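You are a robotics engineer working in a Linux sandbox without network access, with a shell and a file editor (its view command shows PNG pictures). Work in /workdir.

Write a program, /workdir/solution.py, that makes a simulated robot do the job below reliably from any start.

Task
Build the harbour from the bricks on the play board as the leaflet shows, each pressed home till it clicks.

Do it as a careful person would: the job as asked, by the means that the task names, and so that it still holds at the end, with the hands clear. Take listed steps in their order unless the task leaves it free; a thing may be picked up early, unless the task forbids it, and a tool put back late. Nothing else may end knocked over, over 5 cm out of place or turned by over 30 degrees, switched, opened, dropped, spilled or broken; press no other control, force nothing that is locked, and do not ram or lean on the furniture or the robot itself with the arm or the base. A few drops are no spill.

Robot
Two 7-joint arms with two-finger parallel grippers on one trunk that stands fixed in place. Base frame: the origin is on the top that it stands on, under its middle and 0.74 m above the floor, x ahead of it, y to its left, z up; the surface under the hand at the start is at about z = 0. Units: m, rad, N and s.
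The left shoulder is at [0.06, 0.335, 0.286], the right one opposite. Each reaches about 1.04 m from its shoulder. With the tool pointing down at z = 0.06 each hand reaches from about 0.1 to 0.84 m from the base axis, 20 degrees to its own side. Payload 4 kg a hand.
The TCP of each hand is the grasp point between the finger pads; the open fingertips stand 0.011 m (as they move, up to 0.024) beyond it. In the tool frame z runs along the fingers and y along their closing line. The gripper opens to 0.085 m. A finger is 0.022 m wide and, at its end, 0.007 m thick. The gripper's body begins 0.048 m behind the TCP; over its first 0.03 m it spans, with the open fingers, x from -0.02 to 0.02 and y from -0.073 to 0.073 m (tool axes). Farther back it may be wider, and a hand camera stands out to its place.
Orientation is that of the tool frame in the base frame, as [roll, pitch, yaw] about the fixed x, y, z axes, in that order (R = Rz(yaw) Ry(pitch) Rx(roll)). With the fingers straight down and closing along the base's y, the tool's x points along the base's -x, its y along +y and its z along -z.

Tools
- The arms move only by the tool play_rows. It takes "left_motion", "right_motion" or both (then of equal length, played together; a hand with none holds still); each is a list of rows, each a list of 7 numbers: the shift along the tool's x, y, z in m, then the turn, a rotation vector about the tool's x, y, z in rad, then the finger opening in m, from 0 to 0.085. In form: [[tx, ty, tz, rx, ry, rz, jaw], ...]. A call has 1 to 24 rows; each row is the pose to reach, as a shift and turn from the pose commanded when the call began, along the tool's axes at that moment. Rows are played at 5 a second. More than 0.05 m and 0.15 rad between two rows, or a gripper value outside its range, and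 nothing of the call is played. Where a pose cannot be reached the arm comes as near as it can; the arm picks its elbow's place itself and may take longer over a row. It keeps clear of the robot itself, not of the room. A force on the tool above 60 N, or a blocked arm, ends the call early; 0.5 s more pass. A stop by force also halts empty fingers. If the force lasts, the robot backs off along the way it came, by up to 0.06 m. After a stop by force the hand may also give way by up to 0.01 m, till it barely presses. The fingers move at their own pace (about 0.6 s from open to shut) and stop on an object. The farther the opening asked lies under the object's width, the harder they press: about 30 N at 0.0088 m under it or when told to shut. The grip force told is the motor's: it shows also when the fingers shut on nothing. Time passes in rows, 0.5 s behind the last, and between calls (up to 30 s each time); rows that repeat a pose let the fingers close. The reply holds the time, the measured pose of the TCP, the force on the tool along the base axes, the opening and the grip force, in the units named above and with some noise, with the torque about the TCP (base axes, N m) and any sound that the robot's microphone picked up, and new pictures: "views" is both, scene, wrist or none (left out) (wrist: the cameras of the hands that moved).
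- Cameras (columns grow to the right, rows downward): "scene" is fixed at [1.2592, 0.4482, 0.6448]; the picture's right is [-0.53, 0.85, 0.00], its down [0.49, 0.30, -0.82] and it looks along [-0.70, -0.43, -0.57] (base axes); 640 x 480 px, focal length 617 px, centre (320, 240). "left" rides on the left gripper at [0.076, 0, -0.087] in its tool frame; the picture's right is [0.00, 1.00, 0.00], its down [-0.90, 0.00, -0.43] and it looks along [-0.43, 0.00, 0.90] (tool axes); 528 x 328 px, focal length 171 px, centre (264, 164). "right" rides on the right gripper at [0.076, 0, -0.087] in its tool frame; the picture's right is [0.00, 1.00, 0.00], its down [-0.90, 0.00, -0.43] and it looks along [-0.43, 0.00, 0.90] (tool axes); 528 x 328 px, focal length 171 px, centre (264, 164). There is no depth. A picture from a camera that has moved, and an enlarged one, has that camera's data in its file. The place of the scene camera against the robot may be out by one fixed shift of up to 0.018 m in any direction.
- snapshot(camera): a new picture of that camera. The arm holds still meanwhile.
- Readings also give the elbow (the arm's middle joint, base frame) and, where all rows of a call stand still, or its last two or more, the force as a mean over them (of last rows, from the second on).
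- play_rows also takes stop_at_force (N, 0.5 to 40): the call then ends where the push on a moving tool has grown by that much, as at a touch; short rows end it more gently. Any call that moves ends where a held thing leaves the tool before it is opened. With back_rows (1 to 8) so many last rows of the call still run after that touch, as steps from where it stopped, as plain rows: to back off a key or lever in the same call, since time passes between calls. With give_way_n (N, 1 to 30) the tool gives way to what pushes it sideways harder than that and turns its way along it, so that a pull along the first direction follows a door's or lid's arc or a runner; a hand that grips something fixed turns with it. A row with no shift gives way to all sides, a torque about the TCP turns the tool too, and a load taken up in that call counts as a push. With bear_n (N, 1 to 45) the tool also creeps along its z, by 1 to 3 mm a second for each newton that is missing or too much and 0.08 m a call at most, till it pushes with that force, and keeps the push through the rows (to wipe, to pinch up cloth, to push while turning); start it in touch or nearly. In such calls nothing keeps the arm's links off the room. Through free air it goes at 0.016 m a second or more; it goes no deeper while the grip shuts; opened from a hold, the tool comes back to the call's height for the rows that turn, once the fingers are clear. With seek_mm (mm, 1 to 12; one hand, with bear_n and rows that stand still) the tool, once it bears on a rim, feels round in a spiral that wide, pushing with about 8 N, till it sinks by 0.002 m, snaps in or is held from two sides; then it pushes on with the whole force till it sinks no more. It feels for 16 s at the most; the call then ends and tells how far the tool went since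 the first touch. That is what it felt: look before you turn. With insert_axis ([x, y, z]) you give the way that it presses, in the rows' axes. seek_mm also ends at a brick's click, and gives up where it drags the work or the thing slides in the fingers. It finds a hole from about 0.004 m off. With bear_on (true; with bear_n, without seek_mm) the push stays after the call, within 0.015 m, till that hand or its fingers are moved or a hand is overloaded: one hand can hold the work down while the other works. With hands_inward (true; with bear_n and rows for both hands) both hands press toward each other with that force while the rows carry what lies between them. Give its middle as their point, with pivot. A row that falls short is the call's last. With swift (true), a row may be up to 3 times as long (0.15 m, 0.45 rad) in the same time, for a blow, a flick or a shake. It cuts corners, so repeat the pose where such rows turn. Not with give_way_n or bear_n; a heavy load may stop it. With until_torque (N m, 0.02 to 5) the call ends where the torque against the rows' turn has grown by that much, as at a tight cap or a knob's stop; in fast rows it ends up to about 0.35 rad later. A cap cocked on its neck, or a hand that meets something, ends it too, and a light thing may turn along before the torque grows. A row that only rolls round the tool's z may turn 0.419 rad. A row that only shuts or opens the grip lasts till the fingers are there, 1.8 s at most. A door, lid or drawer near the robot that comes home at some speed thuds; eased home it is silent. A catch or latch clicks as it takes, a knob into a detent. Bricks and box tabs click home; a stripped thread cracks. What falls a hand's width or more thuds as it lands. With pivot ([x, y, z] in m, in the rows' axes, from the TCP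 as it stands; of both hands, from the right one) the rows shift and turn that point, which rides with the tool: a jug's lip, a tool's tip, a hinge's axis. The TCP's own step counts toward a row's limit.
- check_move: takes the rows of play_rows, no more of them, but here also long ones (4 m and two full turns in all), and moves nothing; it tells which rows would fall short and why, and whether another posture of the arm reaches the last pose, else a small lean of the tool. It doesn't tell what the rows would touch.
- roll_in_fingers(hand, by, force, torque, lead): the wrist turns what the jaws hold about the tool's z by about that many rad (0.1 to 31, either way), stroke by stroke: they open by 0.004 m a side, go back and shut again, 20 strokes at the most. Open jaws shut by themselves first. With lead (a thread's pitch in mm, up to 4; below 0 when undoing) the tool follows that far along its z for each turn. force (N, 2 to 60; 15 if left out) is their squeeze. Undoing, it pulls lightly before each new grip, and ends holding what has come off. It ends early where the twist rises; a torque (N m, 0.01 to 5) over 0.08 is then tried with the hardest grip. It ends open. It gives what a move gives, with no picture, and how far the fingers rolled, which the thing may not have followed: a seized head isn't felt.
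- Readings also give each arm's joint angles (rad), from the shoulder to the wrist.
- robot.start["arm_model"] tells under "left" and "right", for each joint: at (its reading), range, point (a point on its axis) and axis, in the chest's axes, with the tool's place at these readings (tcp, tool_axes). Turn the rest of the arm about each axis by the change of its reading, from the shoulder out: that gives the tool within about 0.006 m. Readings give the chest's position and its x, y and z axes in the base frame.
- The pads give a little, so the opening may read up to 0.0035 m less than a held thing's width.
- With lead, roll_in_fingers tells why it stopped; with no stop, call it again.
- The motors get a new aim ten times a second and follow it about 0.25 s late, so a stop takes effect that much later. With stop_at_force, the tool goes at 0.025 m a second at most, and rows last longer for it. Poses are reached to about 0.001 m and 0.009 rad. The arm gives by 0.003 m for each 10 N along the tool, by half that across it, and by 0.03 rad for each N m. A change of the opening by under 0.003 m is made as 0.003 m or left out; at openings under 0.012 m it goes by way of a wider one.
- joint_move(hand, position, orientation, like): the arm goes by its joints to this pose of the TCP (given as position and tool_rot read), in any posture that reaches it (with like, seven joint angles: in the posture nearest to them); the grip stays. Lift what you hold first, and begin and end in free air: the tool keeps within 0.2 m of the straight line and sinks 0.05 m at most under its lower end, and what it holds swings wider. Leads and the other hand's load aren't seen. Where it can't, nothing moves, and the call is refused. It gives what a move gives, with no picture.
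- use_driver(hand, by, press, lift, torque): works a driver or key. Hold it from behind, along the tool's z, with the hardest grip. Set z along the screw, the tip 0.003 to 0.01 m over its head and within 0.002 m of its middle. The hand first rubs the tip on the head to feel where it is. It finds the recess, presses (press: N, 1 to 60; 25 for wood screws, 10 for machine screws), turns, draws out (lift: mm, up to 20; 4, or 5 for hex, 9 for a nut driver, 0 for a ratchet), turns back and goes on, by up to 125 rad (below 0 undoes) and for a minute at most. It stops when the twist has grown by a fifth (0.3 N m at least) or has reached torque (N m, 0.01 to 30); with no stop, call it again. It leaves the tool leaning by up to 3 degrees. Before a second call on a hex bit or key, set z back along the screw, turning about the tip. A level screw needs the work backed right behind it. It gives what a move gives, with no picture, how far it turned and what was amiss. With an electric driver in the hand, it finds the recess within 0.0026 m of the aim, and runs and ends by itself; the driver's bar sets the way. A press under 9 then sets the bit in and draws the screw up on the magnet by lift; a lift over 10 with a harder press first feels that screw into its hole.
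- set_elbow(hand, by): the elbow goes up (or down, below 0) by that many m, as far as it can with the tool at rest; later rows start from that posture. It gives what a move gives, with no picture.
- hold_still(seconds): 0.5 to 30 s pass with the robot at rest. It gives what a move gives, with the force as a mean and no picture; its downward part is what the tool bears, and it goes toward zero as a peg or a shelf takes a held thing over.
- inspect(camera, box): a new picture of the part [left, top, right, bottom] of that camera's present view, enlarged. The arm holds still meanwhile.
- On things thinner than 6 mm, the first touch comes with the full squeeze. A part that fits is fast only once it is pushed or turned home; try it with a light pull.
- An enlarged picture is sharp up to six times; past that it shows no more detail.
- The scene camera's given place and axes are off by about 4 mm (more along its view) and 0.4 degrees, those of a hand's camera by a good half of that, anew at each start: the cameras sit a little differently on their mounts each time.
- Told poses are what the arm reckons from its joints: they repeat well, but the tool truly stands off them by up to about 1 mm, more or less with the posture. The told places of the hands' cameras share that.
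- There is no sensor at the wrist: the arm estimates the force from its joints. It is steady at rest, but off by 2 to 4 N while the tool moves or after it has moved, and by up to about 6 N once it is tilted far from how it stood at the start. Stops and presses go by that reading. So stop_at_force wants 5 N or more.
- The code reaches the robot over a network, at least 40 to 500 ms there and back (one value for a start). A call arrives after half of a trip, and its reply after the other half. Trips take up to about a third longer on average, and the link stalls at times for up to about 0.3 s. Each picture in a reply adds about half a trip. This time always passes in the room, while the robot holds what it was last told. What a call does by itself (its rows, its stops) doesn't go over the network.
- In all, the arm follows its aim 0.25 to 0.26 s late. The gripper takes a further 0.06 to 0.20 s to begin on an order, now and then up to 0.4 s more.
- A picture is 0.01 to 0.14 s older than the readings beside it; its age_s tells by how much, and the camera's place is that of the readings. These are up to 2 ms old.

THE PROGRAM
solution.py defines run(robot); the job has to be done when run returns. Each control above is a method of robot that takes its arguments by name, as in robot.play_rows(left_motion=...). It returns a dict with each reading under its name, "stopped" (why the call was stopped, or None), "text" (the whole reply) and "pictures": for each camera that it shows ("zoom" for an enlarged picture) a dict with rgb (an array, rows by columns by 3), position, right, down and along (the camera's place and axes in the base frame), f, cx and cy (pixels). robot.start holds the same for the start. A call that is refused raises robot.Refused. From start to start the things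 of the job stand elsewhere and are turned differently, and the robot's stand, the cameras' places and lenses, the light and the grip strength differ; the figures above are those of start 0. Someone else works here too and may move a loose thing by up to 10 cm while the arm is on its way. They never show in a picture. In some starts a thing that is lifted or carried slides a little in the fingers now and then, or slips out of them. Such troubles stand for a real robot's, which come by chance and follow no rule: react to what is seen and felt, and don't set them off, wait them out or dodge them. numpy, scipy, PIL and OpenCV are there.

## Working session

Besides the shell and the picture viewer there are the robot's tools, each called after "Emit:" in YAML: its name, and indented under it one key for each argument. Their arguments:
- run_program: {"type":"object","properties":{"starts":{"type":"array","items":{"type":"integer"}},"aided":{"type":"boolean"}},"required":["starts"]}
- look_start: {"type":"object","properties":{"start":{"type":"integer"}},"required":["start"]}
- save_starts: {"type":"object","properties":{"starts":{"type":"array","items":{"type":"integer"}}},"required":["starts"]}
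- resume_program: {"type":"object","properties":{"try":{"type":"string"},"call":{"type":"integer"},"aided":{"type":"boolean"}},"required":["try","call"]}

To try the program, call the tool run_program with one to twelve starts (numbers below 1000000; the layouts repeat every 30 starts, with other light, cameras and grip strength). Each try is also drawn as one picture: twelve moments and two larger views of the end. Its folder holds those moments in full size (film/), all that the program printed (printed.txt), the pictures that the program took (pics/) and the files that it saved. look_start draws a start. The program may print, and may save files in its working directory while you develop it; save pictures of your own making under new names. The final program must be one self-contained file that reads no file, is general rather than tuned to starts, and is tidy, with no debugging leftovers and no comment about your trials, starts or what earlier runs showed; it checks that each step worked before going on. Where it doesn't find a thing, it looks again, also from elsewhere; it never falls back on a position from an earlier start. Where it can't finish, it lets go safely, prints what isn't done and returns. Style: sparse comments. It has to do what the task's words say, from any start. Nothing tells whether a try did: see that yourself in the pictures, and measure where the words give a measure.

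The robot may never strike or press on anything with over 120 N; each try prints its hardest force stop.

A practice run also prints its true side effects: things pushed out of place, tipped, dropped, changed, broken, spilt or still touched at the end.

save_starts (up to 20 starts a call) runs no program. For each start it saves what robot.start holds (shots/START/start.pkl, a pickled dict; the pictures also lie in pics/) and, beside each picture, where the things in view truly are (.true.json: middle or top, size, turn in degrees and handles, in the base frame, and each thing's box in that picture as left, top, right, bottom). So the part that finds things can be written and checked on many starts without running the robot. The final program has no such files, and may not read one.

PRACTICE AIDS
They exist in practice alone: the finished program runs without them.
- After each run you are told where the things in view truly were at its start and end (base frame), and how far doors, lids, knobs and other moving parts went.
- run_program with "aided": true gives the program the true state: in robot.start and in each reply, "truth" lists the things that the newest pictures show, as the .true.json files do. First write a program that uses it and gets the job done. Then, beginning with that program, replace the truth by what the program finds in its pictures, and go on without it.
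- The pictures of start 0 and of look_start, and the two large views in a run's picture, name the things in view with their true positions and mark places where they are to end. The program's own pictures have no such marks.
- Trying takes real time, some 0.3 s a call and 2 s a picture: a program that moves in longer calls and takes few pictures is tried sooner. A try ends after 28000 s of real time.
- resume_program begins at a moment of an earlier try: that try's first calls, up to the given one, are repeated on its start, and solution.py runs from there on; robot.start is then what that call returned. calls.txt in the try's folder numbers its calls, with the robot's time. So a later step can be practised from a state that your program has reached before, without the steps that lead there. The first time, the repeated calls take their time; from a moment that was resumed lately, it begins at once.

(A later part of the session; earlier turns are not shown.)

```bash
cd /workdir && sed -n 1,330p src/f_job.py
```

```text
# ---------------------------------------------------------------- keeping track of the workplace

class Impasse(Exception):
    """The job cannot be finished."""


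@lru_cache(None)
def harbour(built):
    """The plate with these bricks on it."""
    return assembly([('base', np.eye(4))] + [(seat.shape, seat.pose) for seat in built])


class Workplace:
    """What is known of the board, the plate and the bricks, and how the hands get about among them."""

    def __init__(self, robot):
        self.link = Link(robot)
        self.hands = [Hand(self.link, name) for name in ('left', 'right')]
        self.board = self.plate = self.held = self.last_seen = None
        self.seats, self.built, self.loose, self.letdowns = seats(), [], [], []
        self.surveyed = self.plate_known = False
        self.afield = 0.0

    def standing(self):
        return [seat.moved(self.plate) for seat in self.built]

    def base(self):
        return [] if self.plate is None else [hull_of('base').moved(self.plate)]

    def fixtures(self, hand):
        other = next(h for h in self.hands if h is not hand)
        return surroundings(self.board) + [column(h.shoulder, 0.06, 0, 0.34) for h in self.hands] + [
            column(other.rest[:3, 3], 0.11, other.rest[2, 3] - 0.02, 0.8)]

    def spaces(self, without=()):
        things = self.base() + [brick.hull for brick in self.standing() + self.loose if brick not in without]
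        return {hand: Space(self.board, things, self.fixtures(hand)) for hand in self.hands}

    def park(self, hand):
        if apart(hand.pose, hand.rest) > 0.02:
            self.travel(hand, hand.rest)
        if hand.wound_up:
            hand.unwind()

    def bring(self, hand, goal, opening=None):
        """Takes a hand to a pose in free air, after parking the other."""
        for other in self.hands:
            if other is not hand or hand.wound_up and not self.held:
                self.park(other)
        self.travel(hand, goal, opening)

    def travel(self, hand, goal, opening=None):
        load = self.held.load if self.held and self.held.hand is hand else None
        hand.jaw = hand.jaw if opening is None else opening
        body, idle = hand_body(max(hand.opening, hand.jaw), load), hand.force
        for _ in range(2):
            arrived = hand.play(route(hand, goal, self.spaces()[hand], body, load is not None))
            if not arrived or np.linalg.norm(hand.force) > max(14, np.linalg.norm(idle)):
                self.plate_known &= load is not None and not self.held.secure
                raise Mishap(f'the {hand.name} hand was stopped on its way')
            if apart(hand.pose, goal) < 4 * MM:
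                return
            note('short', hand.name, (hand.pose - goal)[:3, 3] / MM, round(apart(hand.pose, goal) / MM), hand.joints, np.array(hand.posture(goal)))  #D
        if apart(hand.pose, goal) > 12 * MM:
            raise Mishap(f'the {hand.name} hand fell short')

    def look(self, hand, point=None, radius=None):
        view = hand.picture(point, radius)
        view.hide(hand.fingers())
        if self.held and self.held.hand is hand:
            view.hide([self.held.load.moved(hand.pose)], 2 * MM / view.pixel_size(hand.pose[:3, 3]))
        bare = self.board.mask(view)
        for solid in self.base() + [brick.hull for brick in self.standing() + self.loose]:
            if view.pixel_size(solid.corners).min() > 0:
                bare &= 1 - view.mask_of(solid.corners, 2)
        hand.gain = view.balance(bare, hand.gain)
        return view

    def blockers(self, brick):
        return [b.body for b in self.standing() + self.loose if 5 * MM < np.linalg.norm(b.centre - brick.centre) < 0.12]

    def study(self, view):
        """Confirms or forgets the loose bricks that a sharp picture shows whole, and adds new ones."""
        doubtful = []
        for brick in list(self.loose):
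            if view.pixel_size(brick.centre) > 0.8 * MM or not view.shows(brick.hull.corners).all():
                continue
            blockers = self.blockers(brick)
            fit = settle(view, brick.shape, brick.pose, self.board, blockers)
            if fit.share < 0.6:
                continue
            colour, filled = colour_of(view, brick.shape, fit.pose, blockers)
            brick.pose, brick.support = fit.pose, fit.support * (colour == brick.colour and filled > 0.5)
            if brick.support < 0.66:
                self.loose.remove(brick)
                doubtful += [brick] if brick.support > 0.45 else []
                note('doubt', brick, brick.centre, round(fit.support, 2), colour, round(filled, 2))  #D
        supports = self.base() + [brick.hull for brick in self.standing()]
        found = new_bricks(view, self.board, self.standing() + self.loose, supports, self.afield)
        for brick in doubtful:
            rivals = [b for b in found if b.hull.distance(brick.centre) < 0 or brick.hull.distance(b.centre) < 0]
            if all(b.support < brick.support + (0.03 if str(b) == str(brick) else -0.02) for b in rivals):
                found = [b for b in found if b not in rivals] + [brick]
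        self.loose += found
        note('found', [f'{b} {b.centre.round(3)} t{tilt(b.pose) / DEG:.0f} s{b.support:.2f}' for b in found]) if found else 0  #D

    def scan(self, hand, point, radius):
        """Takes an overview and enlarges every spot in it that is not accounted for."""
        overview, seen = self.look(hand, point, radius), []
        for brick in list(self.loose):
            if overview.shows(brick.hull.corners).all():
                colour, filled = colour_of(overview, brick.shape, brick.pose, self.blockers(brick))
                if colour and filled < 0.25:
                    self.loose.remove(brick)
                    note('gone', brick, brick.centre)  #D
        while len(seen) < 16:
            spots = [overview.at_height(middle(blob), 20 * MM)
                     for _, blob, _ in blobs(overview, self.board, self.standing() + self.loose, self.afield)]
            spots = [p for p in spots if np.linalg.norm(p - point) < 1.6 * radius
                     and all(np.linalg.norm(p - q) > 0.025 for q in seen)]
            if not spots:
                break
            seen.append(min(spots, key=lambda p: np.linalg.norm(p - point)))
            self.study(self.look(hand, seen[-1], 0.07))

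    def overlook(self, point, height, turned=0.0):
        """Brings the nearer hand above a point, or the one that holds a brick."""
        hand = self.held.hand if self.held else min(self.hands, key=lambda h: np.linalg.norm(h.shoulder - point))
        yaw = np.arctan2(*(point - hand.shoulder)[1::-1]) + turned
        goal = hand.within_reach(frame(pointing_down(yaw), (*point[:2], height)), 0.695)
        self.bring(hand, goal, None if self.held else WIDE_OPEN)
        return hand

    def track_plate(self, view, point):
        """Corrects the plate's pose from a close picture; False if the picture does not bear it out."""
        blockers = [brick.body for brick in self.loose if np.linalg.norm(brick.centre - point) < 0.15]
        fit = fit_plate(view, harbour(tuple(self.built)), self.plate, np.array([*point[:2], BOARD_TOP + THIN]), blockers)
        note('plate', round(fit.support, 2), round(fit.length, 2), (inverse(self.plate) @ fit.pose)[:3, 3] / MM)  #D
        self.plate_known = fit.support > 0.48
        if self.plate_known:
            self.plate = fit.pose
        return self.plate_known

    def plate_in_place(self, hand):
        """Whether the hand's wide view shows the plate's edges where they were; its studs alone look alike."""
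        wide = self.look(hand)
        wide.hide([brick.hull for brick in self.standing() + self.loose if wide.pixel_size(brick.centre) > 0], 3)
        mismatch = plate_mismatch(wide, self.plate)
        note('mismatch', round(mismatch * 1e4, 1)) if mismatch > 0.5e-4 else 0  #D
        self.plate_known = mismatch < 1.2e-4
        return self.plate_known

    def review_plate(self):
        """Looks at the plate from above, for its pose and for bricks that lie on it."""
        for turned in (0, 1.2, -1.2):
            hand = self.overlook(self.plate[:3, 3], 0.24, turned)
            rough = plate_by_colour(self.look(hand), self.plate[:3, 3], heading(self.plate))
            if rough is None:
                continue
            blockers = [brick.body for brick in self.loose if np.linalg.norm(brick.centre - rough[:3, 3]) < 0.17]
            fit = locate_plate(self.look(hand, rough[:3, 3], 0.12), harbour(tuple(self.built)), (self.plate, rough), blockers)
            note('review', round(fit.support, 2), (inverse(self.plate) @ fit.pose)[:3, 3] / MM, (inverse(fit.pose) @ rough)[:3, 3] / MM)  #D
            if fit.support > 0.5:
                self.plate, self.plate_known = fit.pose, True
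                self.scan(hand, self.plate[:3, 3], 0.12)
                return
            self.plate = self.plate if self.built else rough
        raise Mishap('the base plate is not clearly seen')

    def find_board(self):
        for attempt in range(3):
            for name in ('scene', 'left', 'right'):
                self.board = board_in_scene(View.of(self.link.call('snapshot', camera=name)['pictures'][name]))
                if self.board:
                    return
            for hand in self.hands:
                hand.glide(shifted(hand.rest, (0.1 * attempt, 0, 0.03)), 0.04, stop_at_force=15)
        raise Mishap('the play board is not in sight')

    def survey(self):
        """Looks over the whole board from above each half of it."""
        self.find_board()
        sides, centre = (0.21, -0.21), self.board.point(0, 0)
        views = [self.look(self.overlook(self.board.point(-0.01, side), 0.36)) for side in sides]
        self.board = board_in_views(views, self.board)
        plates = [T for T in (plate_by_colour(view, centre, 0) for view in views) if T is not None]
        if not plates:
            raise Mishap('the base plate is not in sight')
        self.plate, self.last_seen = plates[-1], centre
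        for side in sides[::-1]:
            self.scan(self.overlook(self.board.point(-0.01, side), 0.36), self.board.point(0, side), 0.2)
        self.surveyed = True

    def candidates(self, seat):
        """The loose bricks for a seat, but for those that have twice been gone for in vain."""
        return [brick for brick in self.loose if str(brick) == str(seat)
                and sum(np.linalg.norm(brick.centre - spot) < 0.02 for spot in self.letdowns) < 2]

    def search(self, seat):
        """Looks for a brick from one place after another, beginning where one was last seen."""
        places = [self.board.point(0, y) for y in np.linspace(-0.33, 0.33, 5)]
        places.sort(key=lambda p: np.linalg.norm(p - self.last_seen))
        for height, turned, afield in ((0.24, 0, 0), (0.2, 1.4, 0), (0.2, -1.4, 0.09), (0.36, 0, 0.2)):
            for point in [self.last_seen] + places:
                hand, self.afield = self.overlook(point, height, turned), afield
                self.scan(hand, point, 0.15 + afield)
                if self.candidates(seat):
                    return
        if not self.letdowns:
            raise Impasse(f'no {seat} is in sight')
        self.letdowns = []


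# ---------------------------------------------------------------- building

POISE = 6.5 * MM


class Builder(Workplace):

    def __init__(self, robot):
        super().__init__(robot)
        self.site = None

    def to_do(self):
        return [seat for seat in self.seats if seat not in self.built]

    def effort(self, plate, limit=np.inf):
        """How hard the harbour is to build with the plate in this pose."""
        bricks, total = [seat.moved(plate) for seat in self.built + self.to_do()], 0
        if min(self.board.inset(brick.body.corners).min() for brick in bricks[len(self.built):]) < -4 * MM:
            return np.inf
        for k in reversed(range(len(self.built), len(bricks))):
            things, costs = [hull_of('base').moved(plate)] + [brick.hull for brick in bricks[:k]], []
            for hand in self.hands:
                space = Space(self.board, things, self.fixtures(hand))
                costs.append(min(seating(hand, bricks[k], hold, 2 * PITCH, space)[0] for hold in square_holds(bricks[k].shape)))
            total += min(costs) + min(max(costs), 5) / 2 + (np.inf if min(costs) > 4.5 else 0)
            if total >= limit:
                return np.inf
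        return total

    def choose_site(self):
        """Which way round to build, and the least shift of the plate that brings every seat within reach."""
        ways = [self.plate] + [self.plate @ frame(turn(np.pi * Z))] * (not self.built)
        inward = unit((self.board.point(-0.1, 0) - self.plate[:3, 3]) * (1, 1, 0))
        best, limit = None, np.inf
        for length in np.arange(0, 0.16, 0.015):
            for angle in (0, 0.4, -0.4, 0.8, -0.8) if length else (0,):
                shift = length * turn(angle * Z) @ inward
                for way in ways:
                    swept = hull_of('base').moved(shifted(way, shift))
                    toll = 300 * length + 8 * (length > 0) + 4 * sum(
                        swept.distance(brick.body.corners * (1, 1, 0) + 12 * MM * Z).min() < 5 * MM for brick in self.loose)
                    cost = toll + self.effort(shifted(way, shift), limit - toll) if toll < limit else np.inf
                    if cost < limit:
                        best, limit = (way, shift), cost
        if best is None:
            raise Mishap('there is no place for the plate within reach')
        note('site', best[1], round(limit, 1))  #D
        return best

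    def prepare_plate(self):
        self.plate, shift = self.choose_site()
        if shift.any():
            self.drag_plate(shift + 6 * MM * unit(shift))
        else:
            self.site = self.plate

    def drag_plate(self, shift):
        """Slides the plate over the board with the open fingertips on its studs."""
        goal = hull_of('base').moved(shifted(self.plate, shift))
        for brick in list(self.loose):
            if goal.distance(brick.body.corners * (1, 1, 0) + 12 * MM * Z).min() < 3 * MM:
                self.clear_away(brick, [goal])
        ways = []
        for (hand, space), ahead, yaw in product(self.spaces().items(), (0.015, 0.035), np.arange(12) * 30 * DEG):
            T = frame(pointing_down(yaw), self.plate[:3, 3] + ahead * unit(shift))
            T = shifted(T, (THIN + STUD_HEIGHT + fingertip(WIDE_OPEN) + 6 * MM) * Z)
            cost = sum(hand.strain(P) + space.crowding(hand_body(WIDE_OPEN), P) for P in (T, shifted(T, shift)))
            ways.append((cost + abs(T[:3, 1] @ unit(shift)) + 20 * ahead, hand, T))
        cost, hand, T = min(ways, key=lambda way: way[0])
        if cost == np.inf:
            raise Mishap('the base plate is out of reach')
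        self.bring(hand, hand.within_reach(shifted(T, 0.06 * Z)), WIDE_OPEN)
        if not self.plate_in_place(hand):
            return
        self.plate_known = False
        hand.glide(T)
        hand.glide(shifted(T, -9.5 * MM * Z), 1.5 * MM, stop_at_force=8)
        note('drag', hand.pose[:3, 3], hand.force)  #D
        hand.glide(shifted(hand.pose, shift), 8 * MM)
        hand.glide(shifted(hand.pose, 0.03 * Z))
        self.plate = shifted(self.plate, shift)

    def standoff(self, hand, T, by, body):
        """A pose some way back from T, along the tool if there is room for that."""
        space = self.spaces()[hand]
        ways = [hand.within_reach(P) for P in (backed(T, by), shifted(T, by * Z))]
        return max(ways, key=lambda P: min(space.gaps(body, P)[1][0], 5 * MM))

    def take(self, grasp):
        """Picks a brick up; False if things are not as they were, and it has to be planned for anew."""
        hand, brick, body = grasp.hand, grasp.brick, hand_body(grasp.opening)
        planned, others, self.last_seen = brick.pose, set(self.loose), brick.centre
        self.bring(hand, self.standoff(hand, grasp.tool, 0.085, body), grasp.opening)
        self.study(self.look(hand, brick.centre, 0.07))
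        if brick not in self.loose:
            self.letdowns.append(brick.centre)
            self.scan(hand, brick.centre, 0.14)
            return False
        room = self.spaces([brick])[hand].crowding(body, grasp.tool)
        if apart(brick.pose, planned) > 8 * MM or room == np.inf or grasp.cost > 5 and others - set(self.loose):
            return False
        self.travel(hand, self.standoff(hand, grasp.tool, 0.04, body))
        view, blockers = self.look(hand, brick.centre, brick.model.radius + 0.015), self.blockers(brick)
        fit = settle(view, brick.shape, brick.pose, self.board, blockers)
        note('close', brick, round(fit.support, 2), round(fit.share, 2), (fit.pose - brick.pose)[:3, 3] / MM, f't{tilt(fit.pose) / DEG:.0f}')  #D
        self.letdowns.append(brick.centre)
        if fit.support < 0.45 or colour_of(view, brick.shape, fit.pose, blockers)[0] != brick.colour:
            self.loose.remove(brick)
            return False
        brick.pose = fit.pose
        above = backed(grasp.tool, 0.028)
        arrived = hand.play(line(hand.pose, above, 0.005) + line(above, grasp.tool, 0.005), stop_at_force=9)
        if not arrived and apart(hand.pose, grasp.tool) > 3 * MM:
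            hand.glide(above)
            raise Mishap(f'a finger met something beside the {brick}')
```

```bash
cd /workdir && sed -n 330,640p src/f_job.py
```

```text
            raise Mishap(f'a finger met something beside the {brick}')
        note('at grasp', (inverse(grasp.tool) @ hand.pose)[:3, 3] / MM, hand.force)  #D
        hand.set_jaw(0.0)
        self.loose.remove(brick)
        self.held = grasp
        note('gripped', round(hand.opening / MM, 1), round(grasp.width / MM, 1), hand.force)  #D
        if not grasp.secure:
            raise Mishap(f'the fingers did not close on the {brick}')
        if not hand.glide(hand.within_reach(shifted(backed(hand.pose, 0.015), 0.02 * Z)), 0.012):
            raise Mishap(f'the {brick} was not lifted')
        self.check_hold(self.look(hand, apply(hand.pose @ inverse(grasp.hold), brick.model.centre), 0.045))
        self.letdowns.pop()
        return True

    def check_hold(self, view):
        grasp = self.held
        hand = grasp.hand
        if not grasp.secure:
            raise Mishap(f'the {grasp.brick} has slipped out')
        fit = fit_held(view, grasp.brick.shape, hand.pose, grasp.hold, hand.fingers())
        change = grasp.hold @ inverse(hand.pose) @ fit.pose  #D
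        note('held', round(fit.support, 2), change[:3, 3] / MM, rotvec(change) / DEG)  #D
        if fit.support < 0.45:
            self.set_down()
            raise Mishap(f'the {grasp.brick} is not seen in the fingers')
        grasp.hold = inverse(fit.pose) @ hand.pose

    def let_go(self, extra):
        hand = self.held.hand
        hand.set_jaw(min(hand.opening + extra, WIDE_OPEN))
        self.held = None

    def set_down(self, seat=None, keep_off=()):
        """Puts the held brick on a free part of the board."""
        grasp = self.held
        hand, brick = grasp.hand, grasp.brick
        for _ in range(3):
            rest = plan_rest(grasp, seat, self.spaces(), self.board, keep_off)
            if rest is None:
                raise Mishap(f'there is no room to put the {brick} down')
            T, brick.pose = rest
            self.travel(hand, hand.within_reach(shifted(T, 0.05 * Z)))
            view = self.look(hand, brick.centre, 0.07)
            self.study(view)
            if self.spaces()[hand].gaps(hand_body(grasp.width, grasp.load), T)[0][0] > 3 * MM:
                break
        hand.glide(shifted(T, 8 * MM * Z), 0.01)
        hand.glide(shifted(T, -0.5 * MM * Z), 2 * MM, stop_at_force=6)
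        note('set down', brick, brick.centre, hand.force)  #D
        self.let_go(10 * MM)
        self.loose.append(brick)
        hand.glide(hand.within_reach(backed(hand.pose, 0.045)), 0.012)

    def clear_away(self, brick, keep_off):
        grasp = plan_grasp(brick, None, self.spaces([brick]))
        if grasp and self.take(grasp):
            self.set_down(None, keep_off)
        return grasp is not None

    def sight_seat(self, seat):
        """Measures the held brick and the harbour in one picture; gives the tool's pose with the brick home."""
        point = apply(self.plate, seat.centre)
        view = self.look(self.held.hand, point + 12 * MM * Z, 0.055)
        self.check_hold(view)
        return self.tool_at(seat) if self.track_plate(view, point) else None

    def tool_at(self, seat):
        grasp = self.held
        ways = [self.plate @ seat.pose @ frame(turn(quarters * np.pi / 2 * Z)) @ grasp.hold
                for quarters in range(0, 4, SHAPES[seat.shape][3])]
        return min(ways, key=lambda T: np.linalg.norm(rotvec(inverse(T) @ grasp.hand.pose)))

    def aside(self, seat):
        """A small shift away from the neighbours in the same course."""
        beside = [unit((seat.centre - other.centre) * (1, 0, 0)) for other in self.built
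                  if abs(other.pose[2, 3] - seat.pose[2, 3]) < MM and other.body.distance(seat.body.corners).min() < 2 * MM]
        return self.plate[:3, :3] @ sum(beside, np.zeros(3)) * 2.5 * MM

    def place(self, seat):
        """One try to bring the held brick onto its seat; False if this hold does not allow that."""
        grasp = self.held
        hand = grasp.hand
        T = seating(hand, seat.moved(self.plate), grasp.hold, grasp.width, self.spaces()[hand])[1]
        if T is None or self.in_the_way(seat):
            return False
        self.travel(hand, shifted(T, HOVER * Z))
        goal = self.sight_seat(seat) if self.plate_in_place(hand) else None
        if goal is not None and apart(goal, T) < 8 * MM:
            self.insert(seat, goal)
        return True

    def insert(self, seat, goal):
        hand = self.held.hand
        above, low = (shifted(goal, self.aside(seat) + height * Z) for height in (HOVER - 6 * MM, 9 * MM))
        arrived = hand.play(line(hand.pose, above, 0.004) + line(above, low, 0.004) + [low], stop_at_force=9)
        for attempt, nudge in enumerate(((0, 0), (0, 0), (0.7, 0), (-0.7, 0), (0, 0.7), (0, -0.7)) * arrived):
            goal = self.sight_seat(seat)
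            if goal is None or apart(goal, hand.pose) > 14 * MM:
                break
            goal = shifted(goal, goal[:3, :2] @ nudge * MM)
            poised = shifted(goal, POISE * Z)
            for _ in range(3):
                hand.glide(poised)
                note('poised', (hand.pose - poised)[:3, 3] / MM, rotvec(inverse(poised) @ hand.pose) / DEG)  #D
                if np.linalg.norm((hand.pose - poised)[:2, 3]) < 0.6 * MM:
                    break
            if hand.press(goal, 38, attempt % 3 == 2) or self.started(seat, goal):
                self.let_go(7 * MM)
                hand.glide(hand.within_reach(shifted(hand.pose, 0.048 * Z)), 0.012)
                self.finish(hand, seat)
                return
            hand.glide(shifted(goal, 9 * MM * Z), 3 * MM)
        self.plate_known = False
        raise Mishap(f'the {seat} does not go onto its seat')

    def started(self, seat, goal):
        """Whether the held brick, though it has not clicked, sits on its studs and only needs a harder push."""
        hand = self.held.hand
        goal = self.sight_seat(seat) if (hand.pose - goal)[2, 3] < 4.3 * MM else None
        note('no click', None if goal is None else (hand.pose - goal)[:3, 3] / MM)  #D
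        if goal is None:
            return False
        off = (hand.pose - goal)[:3, 3]
        return off[2] < 2.5 * MM or off[2] < 4 * MM and np.linalg.norm(off[:2]) < 0.9 * MM

    def finish(self, hand, seat):
        """Makes sure that a brick which was let go is on its seat and home."""
        self.last_seen = apply(self.plate, seat.centre)
        for tamped in range(4):
            proud = self.standing_proud(hand, seat)
            if proud is None:
                hand = self.overlook(self.last_seen, seat.centre[2] + 0.16)
                proud = self.standing_proud(hand, seat)
            if proud is None:
                break
            if proud < 2.2 * MM and self.link.snapped > len(self.built) or proud < 1.2 * MM and tamped > 1:
                self.built.append(seat)
                return
            hand = self.tamp(seat)
        self.plate_known = False
        raise Mishap(f'the {seat} is not home on its seat')

    def make_fast(self):
        """After a brick was heard to pop loose, presses the topmost ones home again."""
        for seat in self.built[::-1]:
            covered = any(other.body.distance(seat.model.moved(seat.pose).studs + 2 * MM * Z).min() < 0 for other in self.built)
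            if self.link.snapped < len(self.built) and not covered:
                self.last_seen = apply(self.plate, seat.centre)
                if self.standing_proud(self.overlook(self.last_seen, seat.centre[2] + 0.16), seat) is not None:
                    self.tamp(seat)
                elif self.plate_known:
                    self.built.remove(seat)
                else:
                    return
        self.link.snapped = len(self.built)

    def standing_proud(self, hand, seat):
        """How far a brick stands above its seat, or None if it is not there."""
        point = apply(self.plate, seat.centre)
        view = self.look(hand, point, 0.06)
        crop = view.crop(point, seat.model.radius + 12 * MM, 0.3 * MM)
        view.hide([seat.moved(self.plate).hull], 3 * MM / view.pixel_size(point))
        if not self.track_plate(view, point):
            return None
        brick = seat.moved(self.plate)
        prior = spread([0.5 * MM, 0.5 * MM, 3 * MM], [0.03, 0.03, 0.01], brick.pose)
        fit = max((refine([crop], brick.model, shifted(brick.pose, lift * Z), prior, (4, 3, 2, 2, 1.5, 1.5), self.blockers(brick))
                   for lift in (0, 3 * MM)), key=lambda fit: fit.support)
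        off = apply(inverse(brick.pose) @ fit.pose, brick.model.centre) - brick.model.centre
        note('seated', round(fit.support, 2), off / MM, rotvec(inverse(brick.pose) @ fit.pose) / DEG)  #D
        right = colour_of(crop, seat.shape, fit.pose, self.blockers(brick))[0] == seat.colour
        return off[2] if right and fit.support > 0.4 and np.linalg.norm(off[:2]) < 2 * MM else None

    def tamp(self, seat):
        """Presses on a brick's studs with the shut fingertips; gives the hand that did it."""
        brick, opening, spaces = seat.moved(self.plate), 9 * MM, self.spaces()
        top = apply(brick.pose, brick.model.studs.mean(0) + (STUD_HEIGHT + fingertip(opening)) * Z)
        ways = [(hand, frame(pointing_down(heading(brick.pose) + k * np.pi / 2), top))
                for hand in self.hands for k in ((0, 2) if seat.shape == 'slope' else range(4))]
        costs = [hand.strain(T) + spaces[hand].crowding(hand_body(opening), shifted(T, 8 * MM * Z))
                 + abs(hand.spin_to(T)) / 3 + 5 * np.linalg.norm((hand.pose - T)[:3, 3]) for hand, T in ways]
        if min(costs) == np.inf:
            raise Mishap(f'the {seat} is out of reach')
        hand, T = ways[np.argmin(costs)]
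        self.bring(hand, hand.within_reach(shifted(T, 0.03 * Z)), opening)
        hand.glide(shifted(T, 8 * MM * Z), 4 * MM, stop_at_force=9)
        note('tamp', seat)  #D
        hand.press(T, 52, True)
        hand.glide(shifted(hand.pose, 0.02 * Z), 0.01)
        hand.jaw = 0.045
        hand.glide(hand.within_reach(shifted(hand.pose, 0.02 * Z)), 0.01)
        return hand

    def in_the_way(self, seat):
        """The loose bricks that lie on the plate or where the fingers have to go at this seat."""
        brick, base = seat.moved(self.plate), self.base()[0]
        room = Solid(apply(brick.pose, box((-0.016, 0.016), (-0.038, 0.038), (0, 0.1))))
        return [b for b in self.loose if room.distance(b.hull.corners).min() < 0
                or base.distance(b.centre * (1, 1, 0) + 12 * MM * Z) < 0]

    def fetch(self, seat):
        """Takes up a brick for the seat, or does what has to be done first."""
        target, bricks = seat.moved(self.plate), self.candidates(seat)
        for brick in bricks:
            if np.linalg.norm(brick.centre - target.centre) < 5 * MM and tilt(brick.pose) < 8 * DEG and abs(
                    wrap(4 / SHAPES[seat.shape][3] * (heading(brick.pose) - heading(target.pose)))) < 12 * DEG:
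                self.loose.remove(brick)
                self.letdowns.append(brick.centre)
                return self.finish(self.overlook(target.centre, target.centre[2] + 0.16), seat)
        if not bricks:
            return self.search(seat)
        bricks = [brick for brick in self.in_the_way(seat) if brick in bricks] or bricks
        for brick in self.in_the_way(seat):
            if brick not in bricks and self.clear_away(brick, [target.hull]):
                return None
        best, limit = None, np.inf
        for brick in sorted(bricks, key=lambda b: -b.support):
            doubt = 40 * max(0, 0.62 - brick.support)
            grasp = plan_grasp(brick, target, self.spaces([brick]), limit - doubt)
            if grasp:
                best, limit = grasp, grasp.cost + doubt
        if best:
            note('plan', best.hand.name, best.brick, best.brick.centre, f'cost {best.cost:.1f} lean {lean(best.tool) / DEG:.0f} hold {lean(best.hold) / DEG:.0f}', best.hold[:3, 3] / MM)  #D
            return self.take(best)
        brick = max(bricks, key=lambda b: b.support)
        others = sorted(self.loose, key=lambda b: np.linalg.norm(b.centre - brick.centre))[1:4]
        if not any(self.clear_away(other, [brick.hull]) for other in others if np.linalg.norm(other.centre - brick.centre) < 0.08):
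            self.loose.remove(brick)
            self.letdowns.append(brick.centre)
            self.last_seen = brick.centre
            raise Mishap(f'the {brick} cannot be gripped')

    def advance(self):
        """Does the next thing that the job needs."""
        if not self.surveyed:
            self.survey()
        elif not self.plate_known:
            self.review_plate()
        elif self.held:
            seat = self.to_do()[0]
            if str(self.held.brick) != str(seat):
                self.set_down()
            elif not self.place(seat):
                self.set_down(seat.moved(self.plate))
        elif self.link.snapped < len(self.built):
            self.make_fast()
        elif self.site is None or apart(self.plate, self.site) > 0.015:
            self.prepare_plate()
        else:
            self.fetch(self.to_do()[0])

    def recover(self):
        """Lifts the hands, and notes a brick that has been lost."""
        if self.held:
            hand = self.held.hand
            hand.set_jaw(0.0)
            if not self.held.secure:
                self.last_seen = hand.pose[:3, 3]
                self.let_go(0.045 if hand.opening < 0.01 else 12 * MM)
        for hand in self.hands:
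            if hand.pose[2, 3] < 0.2:
                hand.glide(hand.within_reach(shifted(hand.pose, 0.05 * Z)), 0.012)
            if abs(hand.joints[2]) > 1.4 and not self.held:
                hand.glide(hand.within_reach(shifted(hand.pose, (0.34 - hand.pose[2, 3]) * Z)))
                hand.unwind()

    def build(self):
        for hand in self.hands:
            if not hand.calibrate():
                hand.glide(shifted(hand.pose, 0.04 * Z))
                hand.calibrate()
        tries = most = 0
        while self.to_do() or self.link.snapped < len(self.built):
            tries += 1
            if tries > 45:
                raise Impasse('too many tries have failed')
            try:
                self.advance()
            except Mishap as mishap:
                print(f'{mishap}; trying again')
                self.recover()
            if len(self.built) > most:
                tries, most, self.letdowns, self.afield = 0, len(self.built), [], 0.0
                self.link.snapped = min(self.link.snapped, most)
                note('=== built', most, self.built[-1], self.link.snapped)  #D

    def withdraw(self):
        """Puts down what is held and takes the hands clear."""
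        if self.held:
            with suppress(Mishap):
                self.set_down()
        for hand in self.hands if self.board else ():
            with suppress(Mishap):
                self.travel(hand, hand.rest, WIDE_OPEN)


def run(robot):
    builder = Builder(robot)
    try:
        builder.build()
    except (Impasse, Mishap) as trouble:
        print(f'Stopped: {trouble}.')
    builder.withdraw()
    missing = ', '.join(map(str, builder.to_do()))
    print(f'Not set: {missing}.' if missing else 'The harbour is built.')
```

```bash
cd /workdir && cat src/b_vision.py
```

```text
# ---------------------------------------------------------------- pictures

WOOD = np.array([0.90, 0.80, 0.60])


class View:
    """A picture with its camera; usable marks the pixels that show the room."""

    def __init__(self, rgb, pose, f, centre, usable=None):
        self.rgb, self.pose, self.f, self.centre = rgb, pose, f, np.asarray(centre, float)
        self.eye = pose[:3, 3]
        self.size = np.array(rgb.shape[1::-1])
        self.usable = np.ones(rgb.shape[:2], np.uint8) if usable is None else usable
        self.cache = {}

    @staticmethod
    def of(picture):
        u, _, vt = np.linalg.svd(np.stack([picture[k] for k in ('right', 'down', 'along')], 1))
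        return View(picture['rgb'].astype(np.float32) / 255, frame(u @ vt, picture['position']),
                    picture['f'], (picture['cx'] - 0.5, picture['cy'] - 0.5))

    def project(self, points):
        q = (np.asarray(points) - self.eye) @ self.pose[:3, :3]
        return self.centre + self.f * q[..., :2] / np.maximum(q[..., 2:], 1e-3)

    def at_height(self, pixels, z):
        q = (np.asarray(pixels, float) - self.centre) / self.f
        ray = q @ self.pose[:3, :2].T + self.pose[:3, 2]
        return self.eye + ray * (z - self.eye[2]) / np.minimum(ray[..., 2:], -1e-3)

    def shows(self, points):
        uv = np.rint(self.project(points)).astype(int)
        inside = ((uv >= 0) & (uv < self.size)).all(-1)
        uv = uv.clip(0, self.size - 1)
        return inside & (self.usable[uv[..., 1], uv[..., 0]] > 0)

    def sample(self, image, pixels):
        uv = np.atleast_2d(pixels).astype(np.float32)
        out = cv2.remap(image, uv if uv.ndim == 3 else uv[None], None, cv2.INTER_LINEAR,
                        borderMode=cv2.BORDER_REPLICATE)
        return out if uv.ndim == 3 else out[0]

    def mask_of(self, points, grow=0):
        mask = np.zeros(self.rgb.shape[:2], np.uint8)
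        hull = cv2.convexHull(np.rint(self.project(points).clip(-9000, 9000)).astype(np.int32))
        cv2.fillConvexPoly(mask, hull, 1)
        if grow:
            cv2.polylines(mask, [hull], True, 1, 2 * int(grow) + 1)
        return mask

    def hide(self, solids, grow=2):
        for solid in solids:
            self.usable = self.usable & (1 - self.mask_of(solid.corners, grow))

    def pixel_size(self, point):
        return ((point - self.eye) @ self.pose[:3, 2]) / self.f

    def crop(self, point, radius, pixel):
        """What a camera in the same place would see when aimed at the point, at the given pixel size."""
        along = unit(point - self.eye)
        right = unit(np.cross(self.pose[:3, 1], along))
        R = np.stack([right, np.cross(along, right), along], 1)
        f, half = np.linalg.norm(point - self.eye) / pixel, int(radius / pixel)
        source = np.array([[self.f, 0, self.centre[0]], [0, self.f, self.centre[1]], [0, 0, 1]])
        H = source @ self.pose[:3, :3].T @ R @ np.linalg.inv([[f, 0, half], [0, f, half], [0, 0, 1]])
        shrink = pixel / self.pixel_size(point)
        rgb = cv2.GaussianBlur(self.rgb, (0, 0), 0.4 * shrink) if shrink > 1.3 else self.rgb
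        size = (2 * half + 1, 2 * half + 1)
        rgb = cv2.warpPerspective(rgb, H, size, flags=cv2.INTER_CUBIC | cv2.WARP_INVERSE_MAP,
                                  borderMode=cv2.BORDER_REPLICATE)
        usable = cv2.warpPerspective(self.usable, H, size, flags=cv2.INTER_NEAREST | cv2.WARP_INVERSE_MAP)
        return View(rgb.clip(0, 2), frame(R, self.eye), f, (half, half), usable)

    def balance(self, where, gain):
        """Gives the wood within the mask its usual colour, starting from the last gain; returns the new gain."""
        rgb = self.rgb[(where & self.usable) > 0][::3]
        if len(rgb) > 200:
            hue, saturation, value = cv2.cvtColor(rgb[None], cv2.COLOR_RGB2HSV)[0].T
            wood = (hue > 25) & (hue < 70) & (saturation > 0.12) & (saturation < 0.55) & (value > 0.4)
            if wood.sum() > 200:
                rgb = rgb[wood & (value >= np.percentile(value[wood], 30))]
                found = WOOD / np.median(rgb, 0)
                burnt = np.mean(rgb.max(1) > 0.985) > 0.4
                gain = gain * found[2] / gain[2] if burnt else found
        self.rgb = self.rgb * gain.astype(np.float32)
        return gain

    def smooth(self, blur):
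        if blur not in self.cache:
            self.cache[blur] = cv2.GaussianBlur(self.rgb, (0, 0), blur)
        return self.cache[blur]

    def colour(self, *names):
        if 'colours' not in self.cache:
            rgb = self.smooth(0.8)
            log = np.log(rgb + 0.04)
            a, b, value = log[..., 0] - log[..., 1], log[..., 2] - log[..., 1], rgb.max(-1)
            angle = np.arctan2(-b, a) / DEG
            neutral = np.hypot(a - 0.01, b + 0.02) < 0.125
            self.cache['colours'] = {
                'blue': (b > 0.15) & (a < 0) & (b - a > 0.25),
                'red': (a > 0.25) & (np.abs(angle) < 24),
                'orange': (a > 0.33) & (angle >= 24) & (angle < 60) & (value > 0.4),
                'yellow': (a > 0.1) & (b < -0.55) & (angle >= 60) & (value > 0.4),
                'green': (a < -0.33) & (b < -0.15),
                'black': (value < 0.36) & (np.abs(a) < 0.3) & (b > -0.5) & (b < 0.15) | neutral & (value < 0.46),
                'grey': neutral & (value > 0.33) & (value < 0.85),
                'white': neutral & (value > 0.6),
                'wood': (a > 0) & (a < 0.25) & (b < -0.15) & (b > -0.5) & (value > 0.45),
                'mat': (a < -0.07) & (a > -0.35) & (b < -0.08) & (b > -0.4) & (value > 0.25)}
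        return np.any([self.cache['colours'][name] for name in names], 0).astype(np.uint8) & self.usable


# ---------------------------------------------------------------- fitting a model to a picture

class Edges:
    """The edge samples of a model that a view can see."""

    def __init__(self, view, model, T, blockers=()):
        samples, contour = model.seen_from(apply(inverse(T), view.eye))
        points = apply(T, samples[:, :3])
        keep = view.shows(points)
        for solid in blockers:
            keep[keep] = ~solid.hides(points[keep], view.eye, 0.7 * MM)
        self.view, self.share = view, samples[keep, 13].sum() / (samples[:, 13].sum() + 1e-9)
        self.samples, self.contour = samples[keep], contour[keep]
        self.hole = self.samples[:, 12] == HOLE
        self.place(T)

    def place(self, T):
        s = self.samples
        self.points = apply(T, s[:, :3])
        self.pixels = self.view.project(self.points)
        step = self.view.project(apply(T, s[:, :3] + 0.1 * MM * s[:, 3:6])) - self.pixels
        self.normal = unit(step)[:, ::-1] * (1, -1)
        outward = np.where(self.hole[:, None], s[:, 9:12], s[:, 6:9] + s[:, 9:12])
        out = self.view.project(apply(T, s[:, :3] + 0.1 * MM * outward)) - self.pixels
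        self.normal *= np.where((out * self.normal).sum(1) < 0, -1, 1)[:, None]
        seen = np.linalg.norm(step, axis=1) * self.view.pixel_size(self.points) / (0.1 * MM)
        self.length = s[:, 13] * seen.clip(0, 1)

    def measure(self, reach):
        """For each sample the offset to the likeliest edge across it, in pixels, and how clear that edge is."""
        view, count = self.view, int(np.ceil(reach)) + 2
        steps = np.arange(-count, count + 1.0)
        line = self.pixels[:, None] + steps[:, None] * self.normal[:, None]
        side = self.normal[:, None, ::-1] * (1, -1)
        rgb = view.smooth(0.8 if reach < 5 else 1.3)
        strips = np.stack([view.sample(rgb, line + k * side) for k in (-1, 0, 1)])
        left, middle, right = strips / (strips[1].mean(1, keepdims=True) + 0.25)
        profile = (left + middle + right) / 3
        slope = (profile[:, 2:] - profile[:, :-2]) / 2
        either = np.linalg.norm(slope, axis=-1)
        # A stud's hole is darker than its rim, except on a black brick.
        black = strips[1].max(-1).mean(1, keepdims=True) < 0.47
        strength = np.where(self.hole[:, None], np.maximum(slope.sum(-1) / np.sqrt(3), 0.75 * black * either), either)
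        across = np.linalg.norm(left - right, axis=-1)[:, 2:-2] / 2
        before, here, after = strength[:, :-2], strength[:, 1:-1], strength[:, 2:]
        offset = steps[2:-2] + (0.5 * (before - after) / np.minimum(before - 2 * here + after, -1e-6)).clip(-0.5, 0.5)
        clear = ((here ** 2 - across ** 2) / (here ** 2 + 0.018 ** 2)).clip(0) * (here >= before) * (here >= after)
        best = (clear * here ** 0.3 * np.exp(-0.5 * (offset / reach) ** 2)).argmax(1)
        rows = np.arange(len(best))
        return offset[rows, best], clear[rows, best]


@dataclass
class Fit:
    pose: np.ndarray
    support: float = 0.0
    length: float = 0.0
    holes: float = 0.0
    share: float = 0.0

    @property
    def evidence(self):
        return (self.support - 0.35) * self.length


def spread(shift, angle, axes=None):
    """The weight of a prior with these standard deviations along and about the given axes."""
    R = np.eye(3) if axes is None else axes[:3, :3]
    weight = np.zeros((6, 6))
    weight[:3, :3] = R @ np.diag(np.broadcast_to(angle, 3) ** -2.0) @ R.T
    weight[3:, 3:] = R @ np.diag(np.broadcast_to(shift, 3) ** -2.0) @ R.T
    return weight


def refine(views, model, T, prior, reaches, blockers=(), anchor=None):
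    """Moves the model from T until its edges lie on those of the pictures."""
    anchor = T if anchor is None else anchor
    for k, reach in enumerate(reaches):
        if k % 3 == 0:
            seen = [e for e in (Edges(v, model, T, blockers) for v in views) if len(e.samples) > 8]
            if not seen:
                return Fit(T)
        centre = apply(T, model.centre)
        rows, offsets, weights = [], [], []
        for edges in seen:
            edges.place(T)
            view = edges.view
            offset, clear = edges.measure(reach)
            q = (edges.points - view.eye) @ view.pose[:3, :3]
            gradient = np.c_[edges.normal, -(edges.normal * q[:, :2]).sum(1) / q[:, 2]] * view.f / q[:, 2:]
            gradient = gradient @ view.pose[:3, :3].T
            rows.append(np.c_[np.cross(edges.points - centre, gradient), gradient])
            offsets.append(offset)
            weights.append(clear * edges.length / (2.5 * MM))
        J, offset, weight = np.vstack(rows), np.concatenate(offsets), np.concatenate(weights)
        away = np.r_[rotvec(T[:3, :3] @ anchor[:3, :3].T), centre - apply(anchor, model.centre)]
        step, scale = np.zeros(6), 0.35 * reach + 0.2
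        for widen in (2, 1, 1):
            w = weight / (1 + ((offset - J @ step) / (widen * scale)) ** 2) ** 2 / scale ** 2 / 4
            step = np.linalg.solve(J.T @ (J * w[:, None]) + prior, J.T @ (w * offset) - prior @ away)
        R = turn(step[:3])
        T = frame(R, centre + step[3:] - R @ centre) @ T
    return judge(views, model, T, blockers)


def judge(views, model, T, blockers=()):
    seen = [e for e in (Edges(v, model, T, blockers) for v in views) if len(e.samples) > 8]
    if not seen:
        return Fit(T)
    hit = []
    for edges in seen:
        offset, clear = edges.measure(2)
        slack = max(0.9, 0.4 * MM / edges.view.pixel_size(edges.points.mean(0)))
        hit.append(clear * np.exp(-0.5 * (offset / slack) ** 2))
    hit, length, hole = (np.concatenate(v) for v in (hit, [e.length for e in seen], [e.hole for e in seen]))
    holes = float(hit[hole].mean()) if hole.any() else 0.0
    return Fit(T, float(hit @ length / length.sum()), float(length.sum()), holes, max(e.share for e in seen))


class Matcher:
    """Slides models over a view and tells where their edges agree best with it."""

    def __init__(self, view, mask, reach):
        tones = np.log(view.smooth(0.8) + 0.25)
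        gx, gy = (cv2.Sobel(tones, -1, *d, scale=1 / 8) for d in ((1, 0), (0, 1)))
        xx, yy, xy = (gx * gx).sum(-1), (gy * gy).sum(-1), (gx * gy).sum(-1)
        lx, ly = gx.mean(-1), gy.mean(-1)
        soft = cv2.GaussianBlur(mask.astype(np.float32), (0, 0), 2)
        maps = [(xx - yy) / (xx + yy + 0.03 ** 2), 2 * xy / (xx + yy + 0.03 ** 2),
                lx / np.sqrt(lx ** 2 + ly ** 2 + 0.02 ** 2), ly / np.sqrt(lx ** 2 + ly ** 2 + 0.02 ** 2),
                cv2.Sobel(soft, -1, 1, 0, scale=-0.5), cv2.Sobel(soft, -1, 0, 1, scale=-0.5)]
        maps = np.stack([np.pad(cv2.GaussianBlur(m, (0, 0), 0.7) * view.usable, reach) for m in maps])
        self.view, self.reach = view, reach
        self.windows = sliding_window_view(maps, (2 * reach + 1, 2 * reach + 1), axis=(1, 2))

    def best(self, model, T, blockers=(), point=None):
        edges = Edges(self.view, model, T, blockers)
        if len(edges.samples) < 8:
            return -np.inf, T
        u, v = np.rint(edges.pixels).astype(int).T
        nx, ny = edges.normal.T
        total = np.zeros(self.windows.shape[-2:], np.float32)
        parts = ((~edges.hole, 0, nx * nx - ny * ny, 2 * nx * ny), (edges.hole, 2, nx, ny), (edges.contour, 4, nx, ny))
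        for pick, layer, first, second in parts:
            for k, factor in enumerate((first, second)):
                total += np.tensordot((factor * edges.length)[pick].astype(np.float32),
                                      self.windows[layer + k, v[pick], u[pick]], 1)
        dv, du = np.array(np.unravel_index(total.argmax(), total.shape)) - self.reach
        point = apply(T, model.centre) if point is None else point
        move = self.view.pose[:3, :2] @ (du, dv) * self.view.pixel_size(point)
        return total.max() - 0.25 * edges.length.sum(), shifted(T, move)
```

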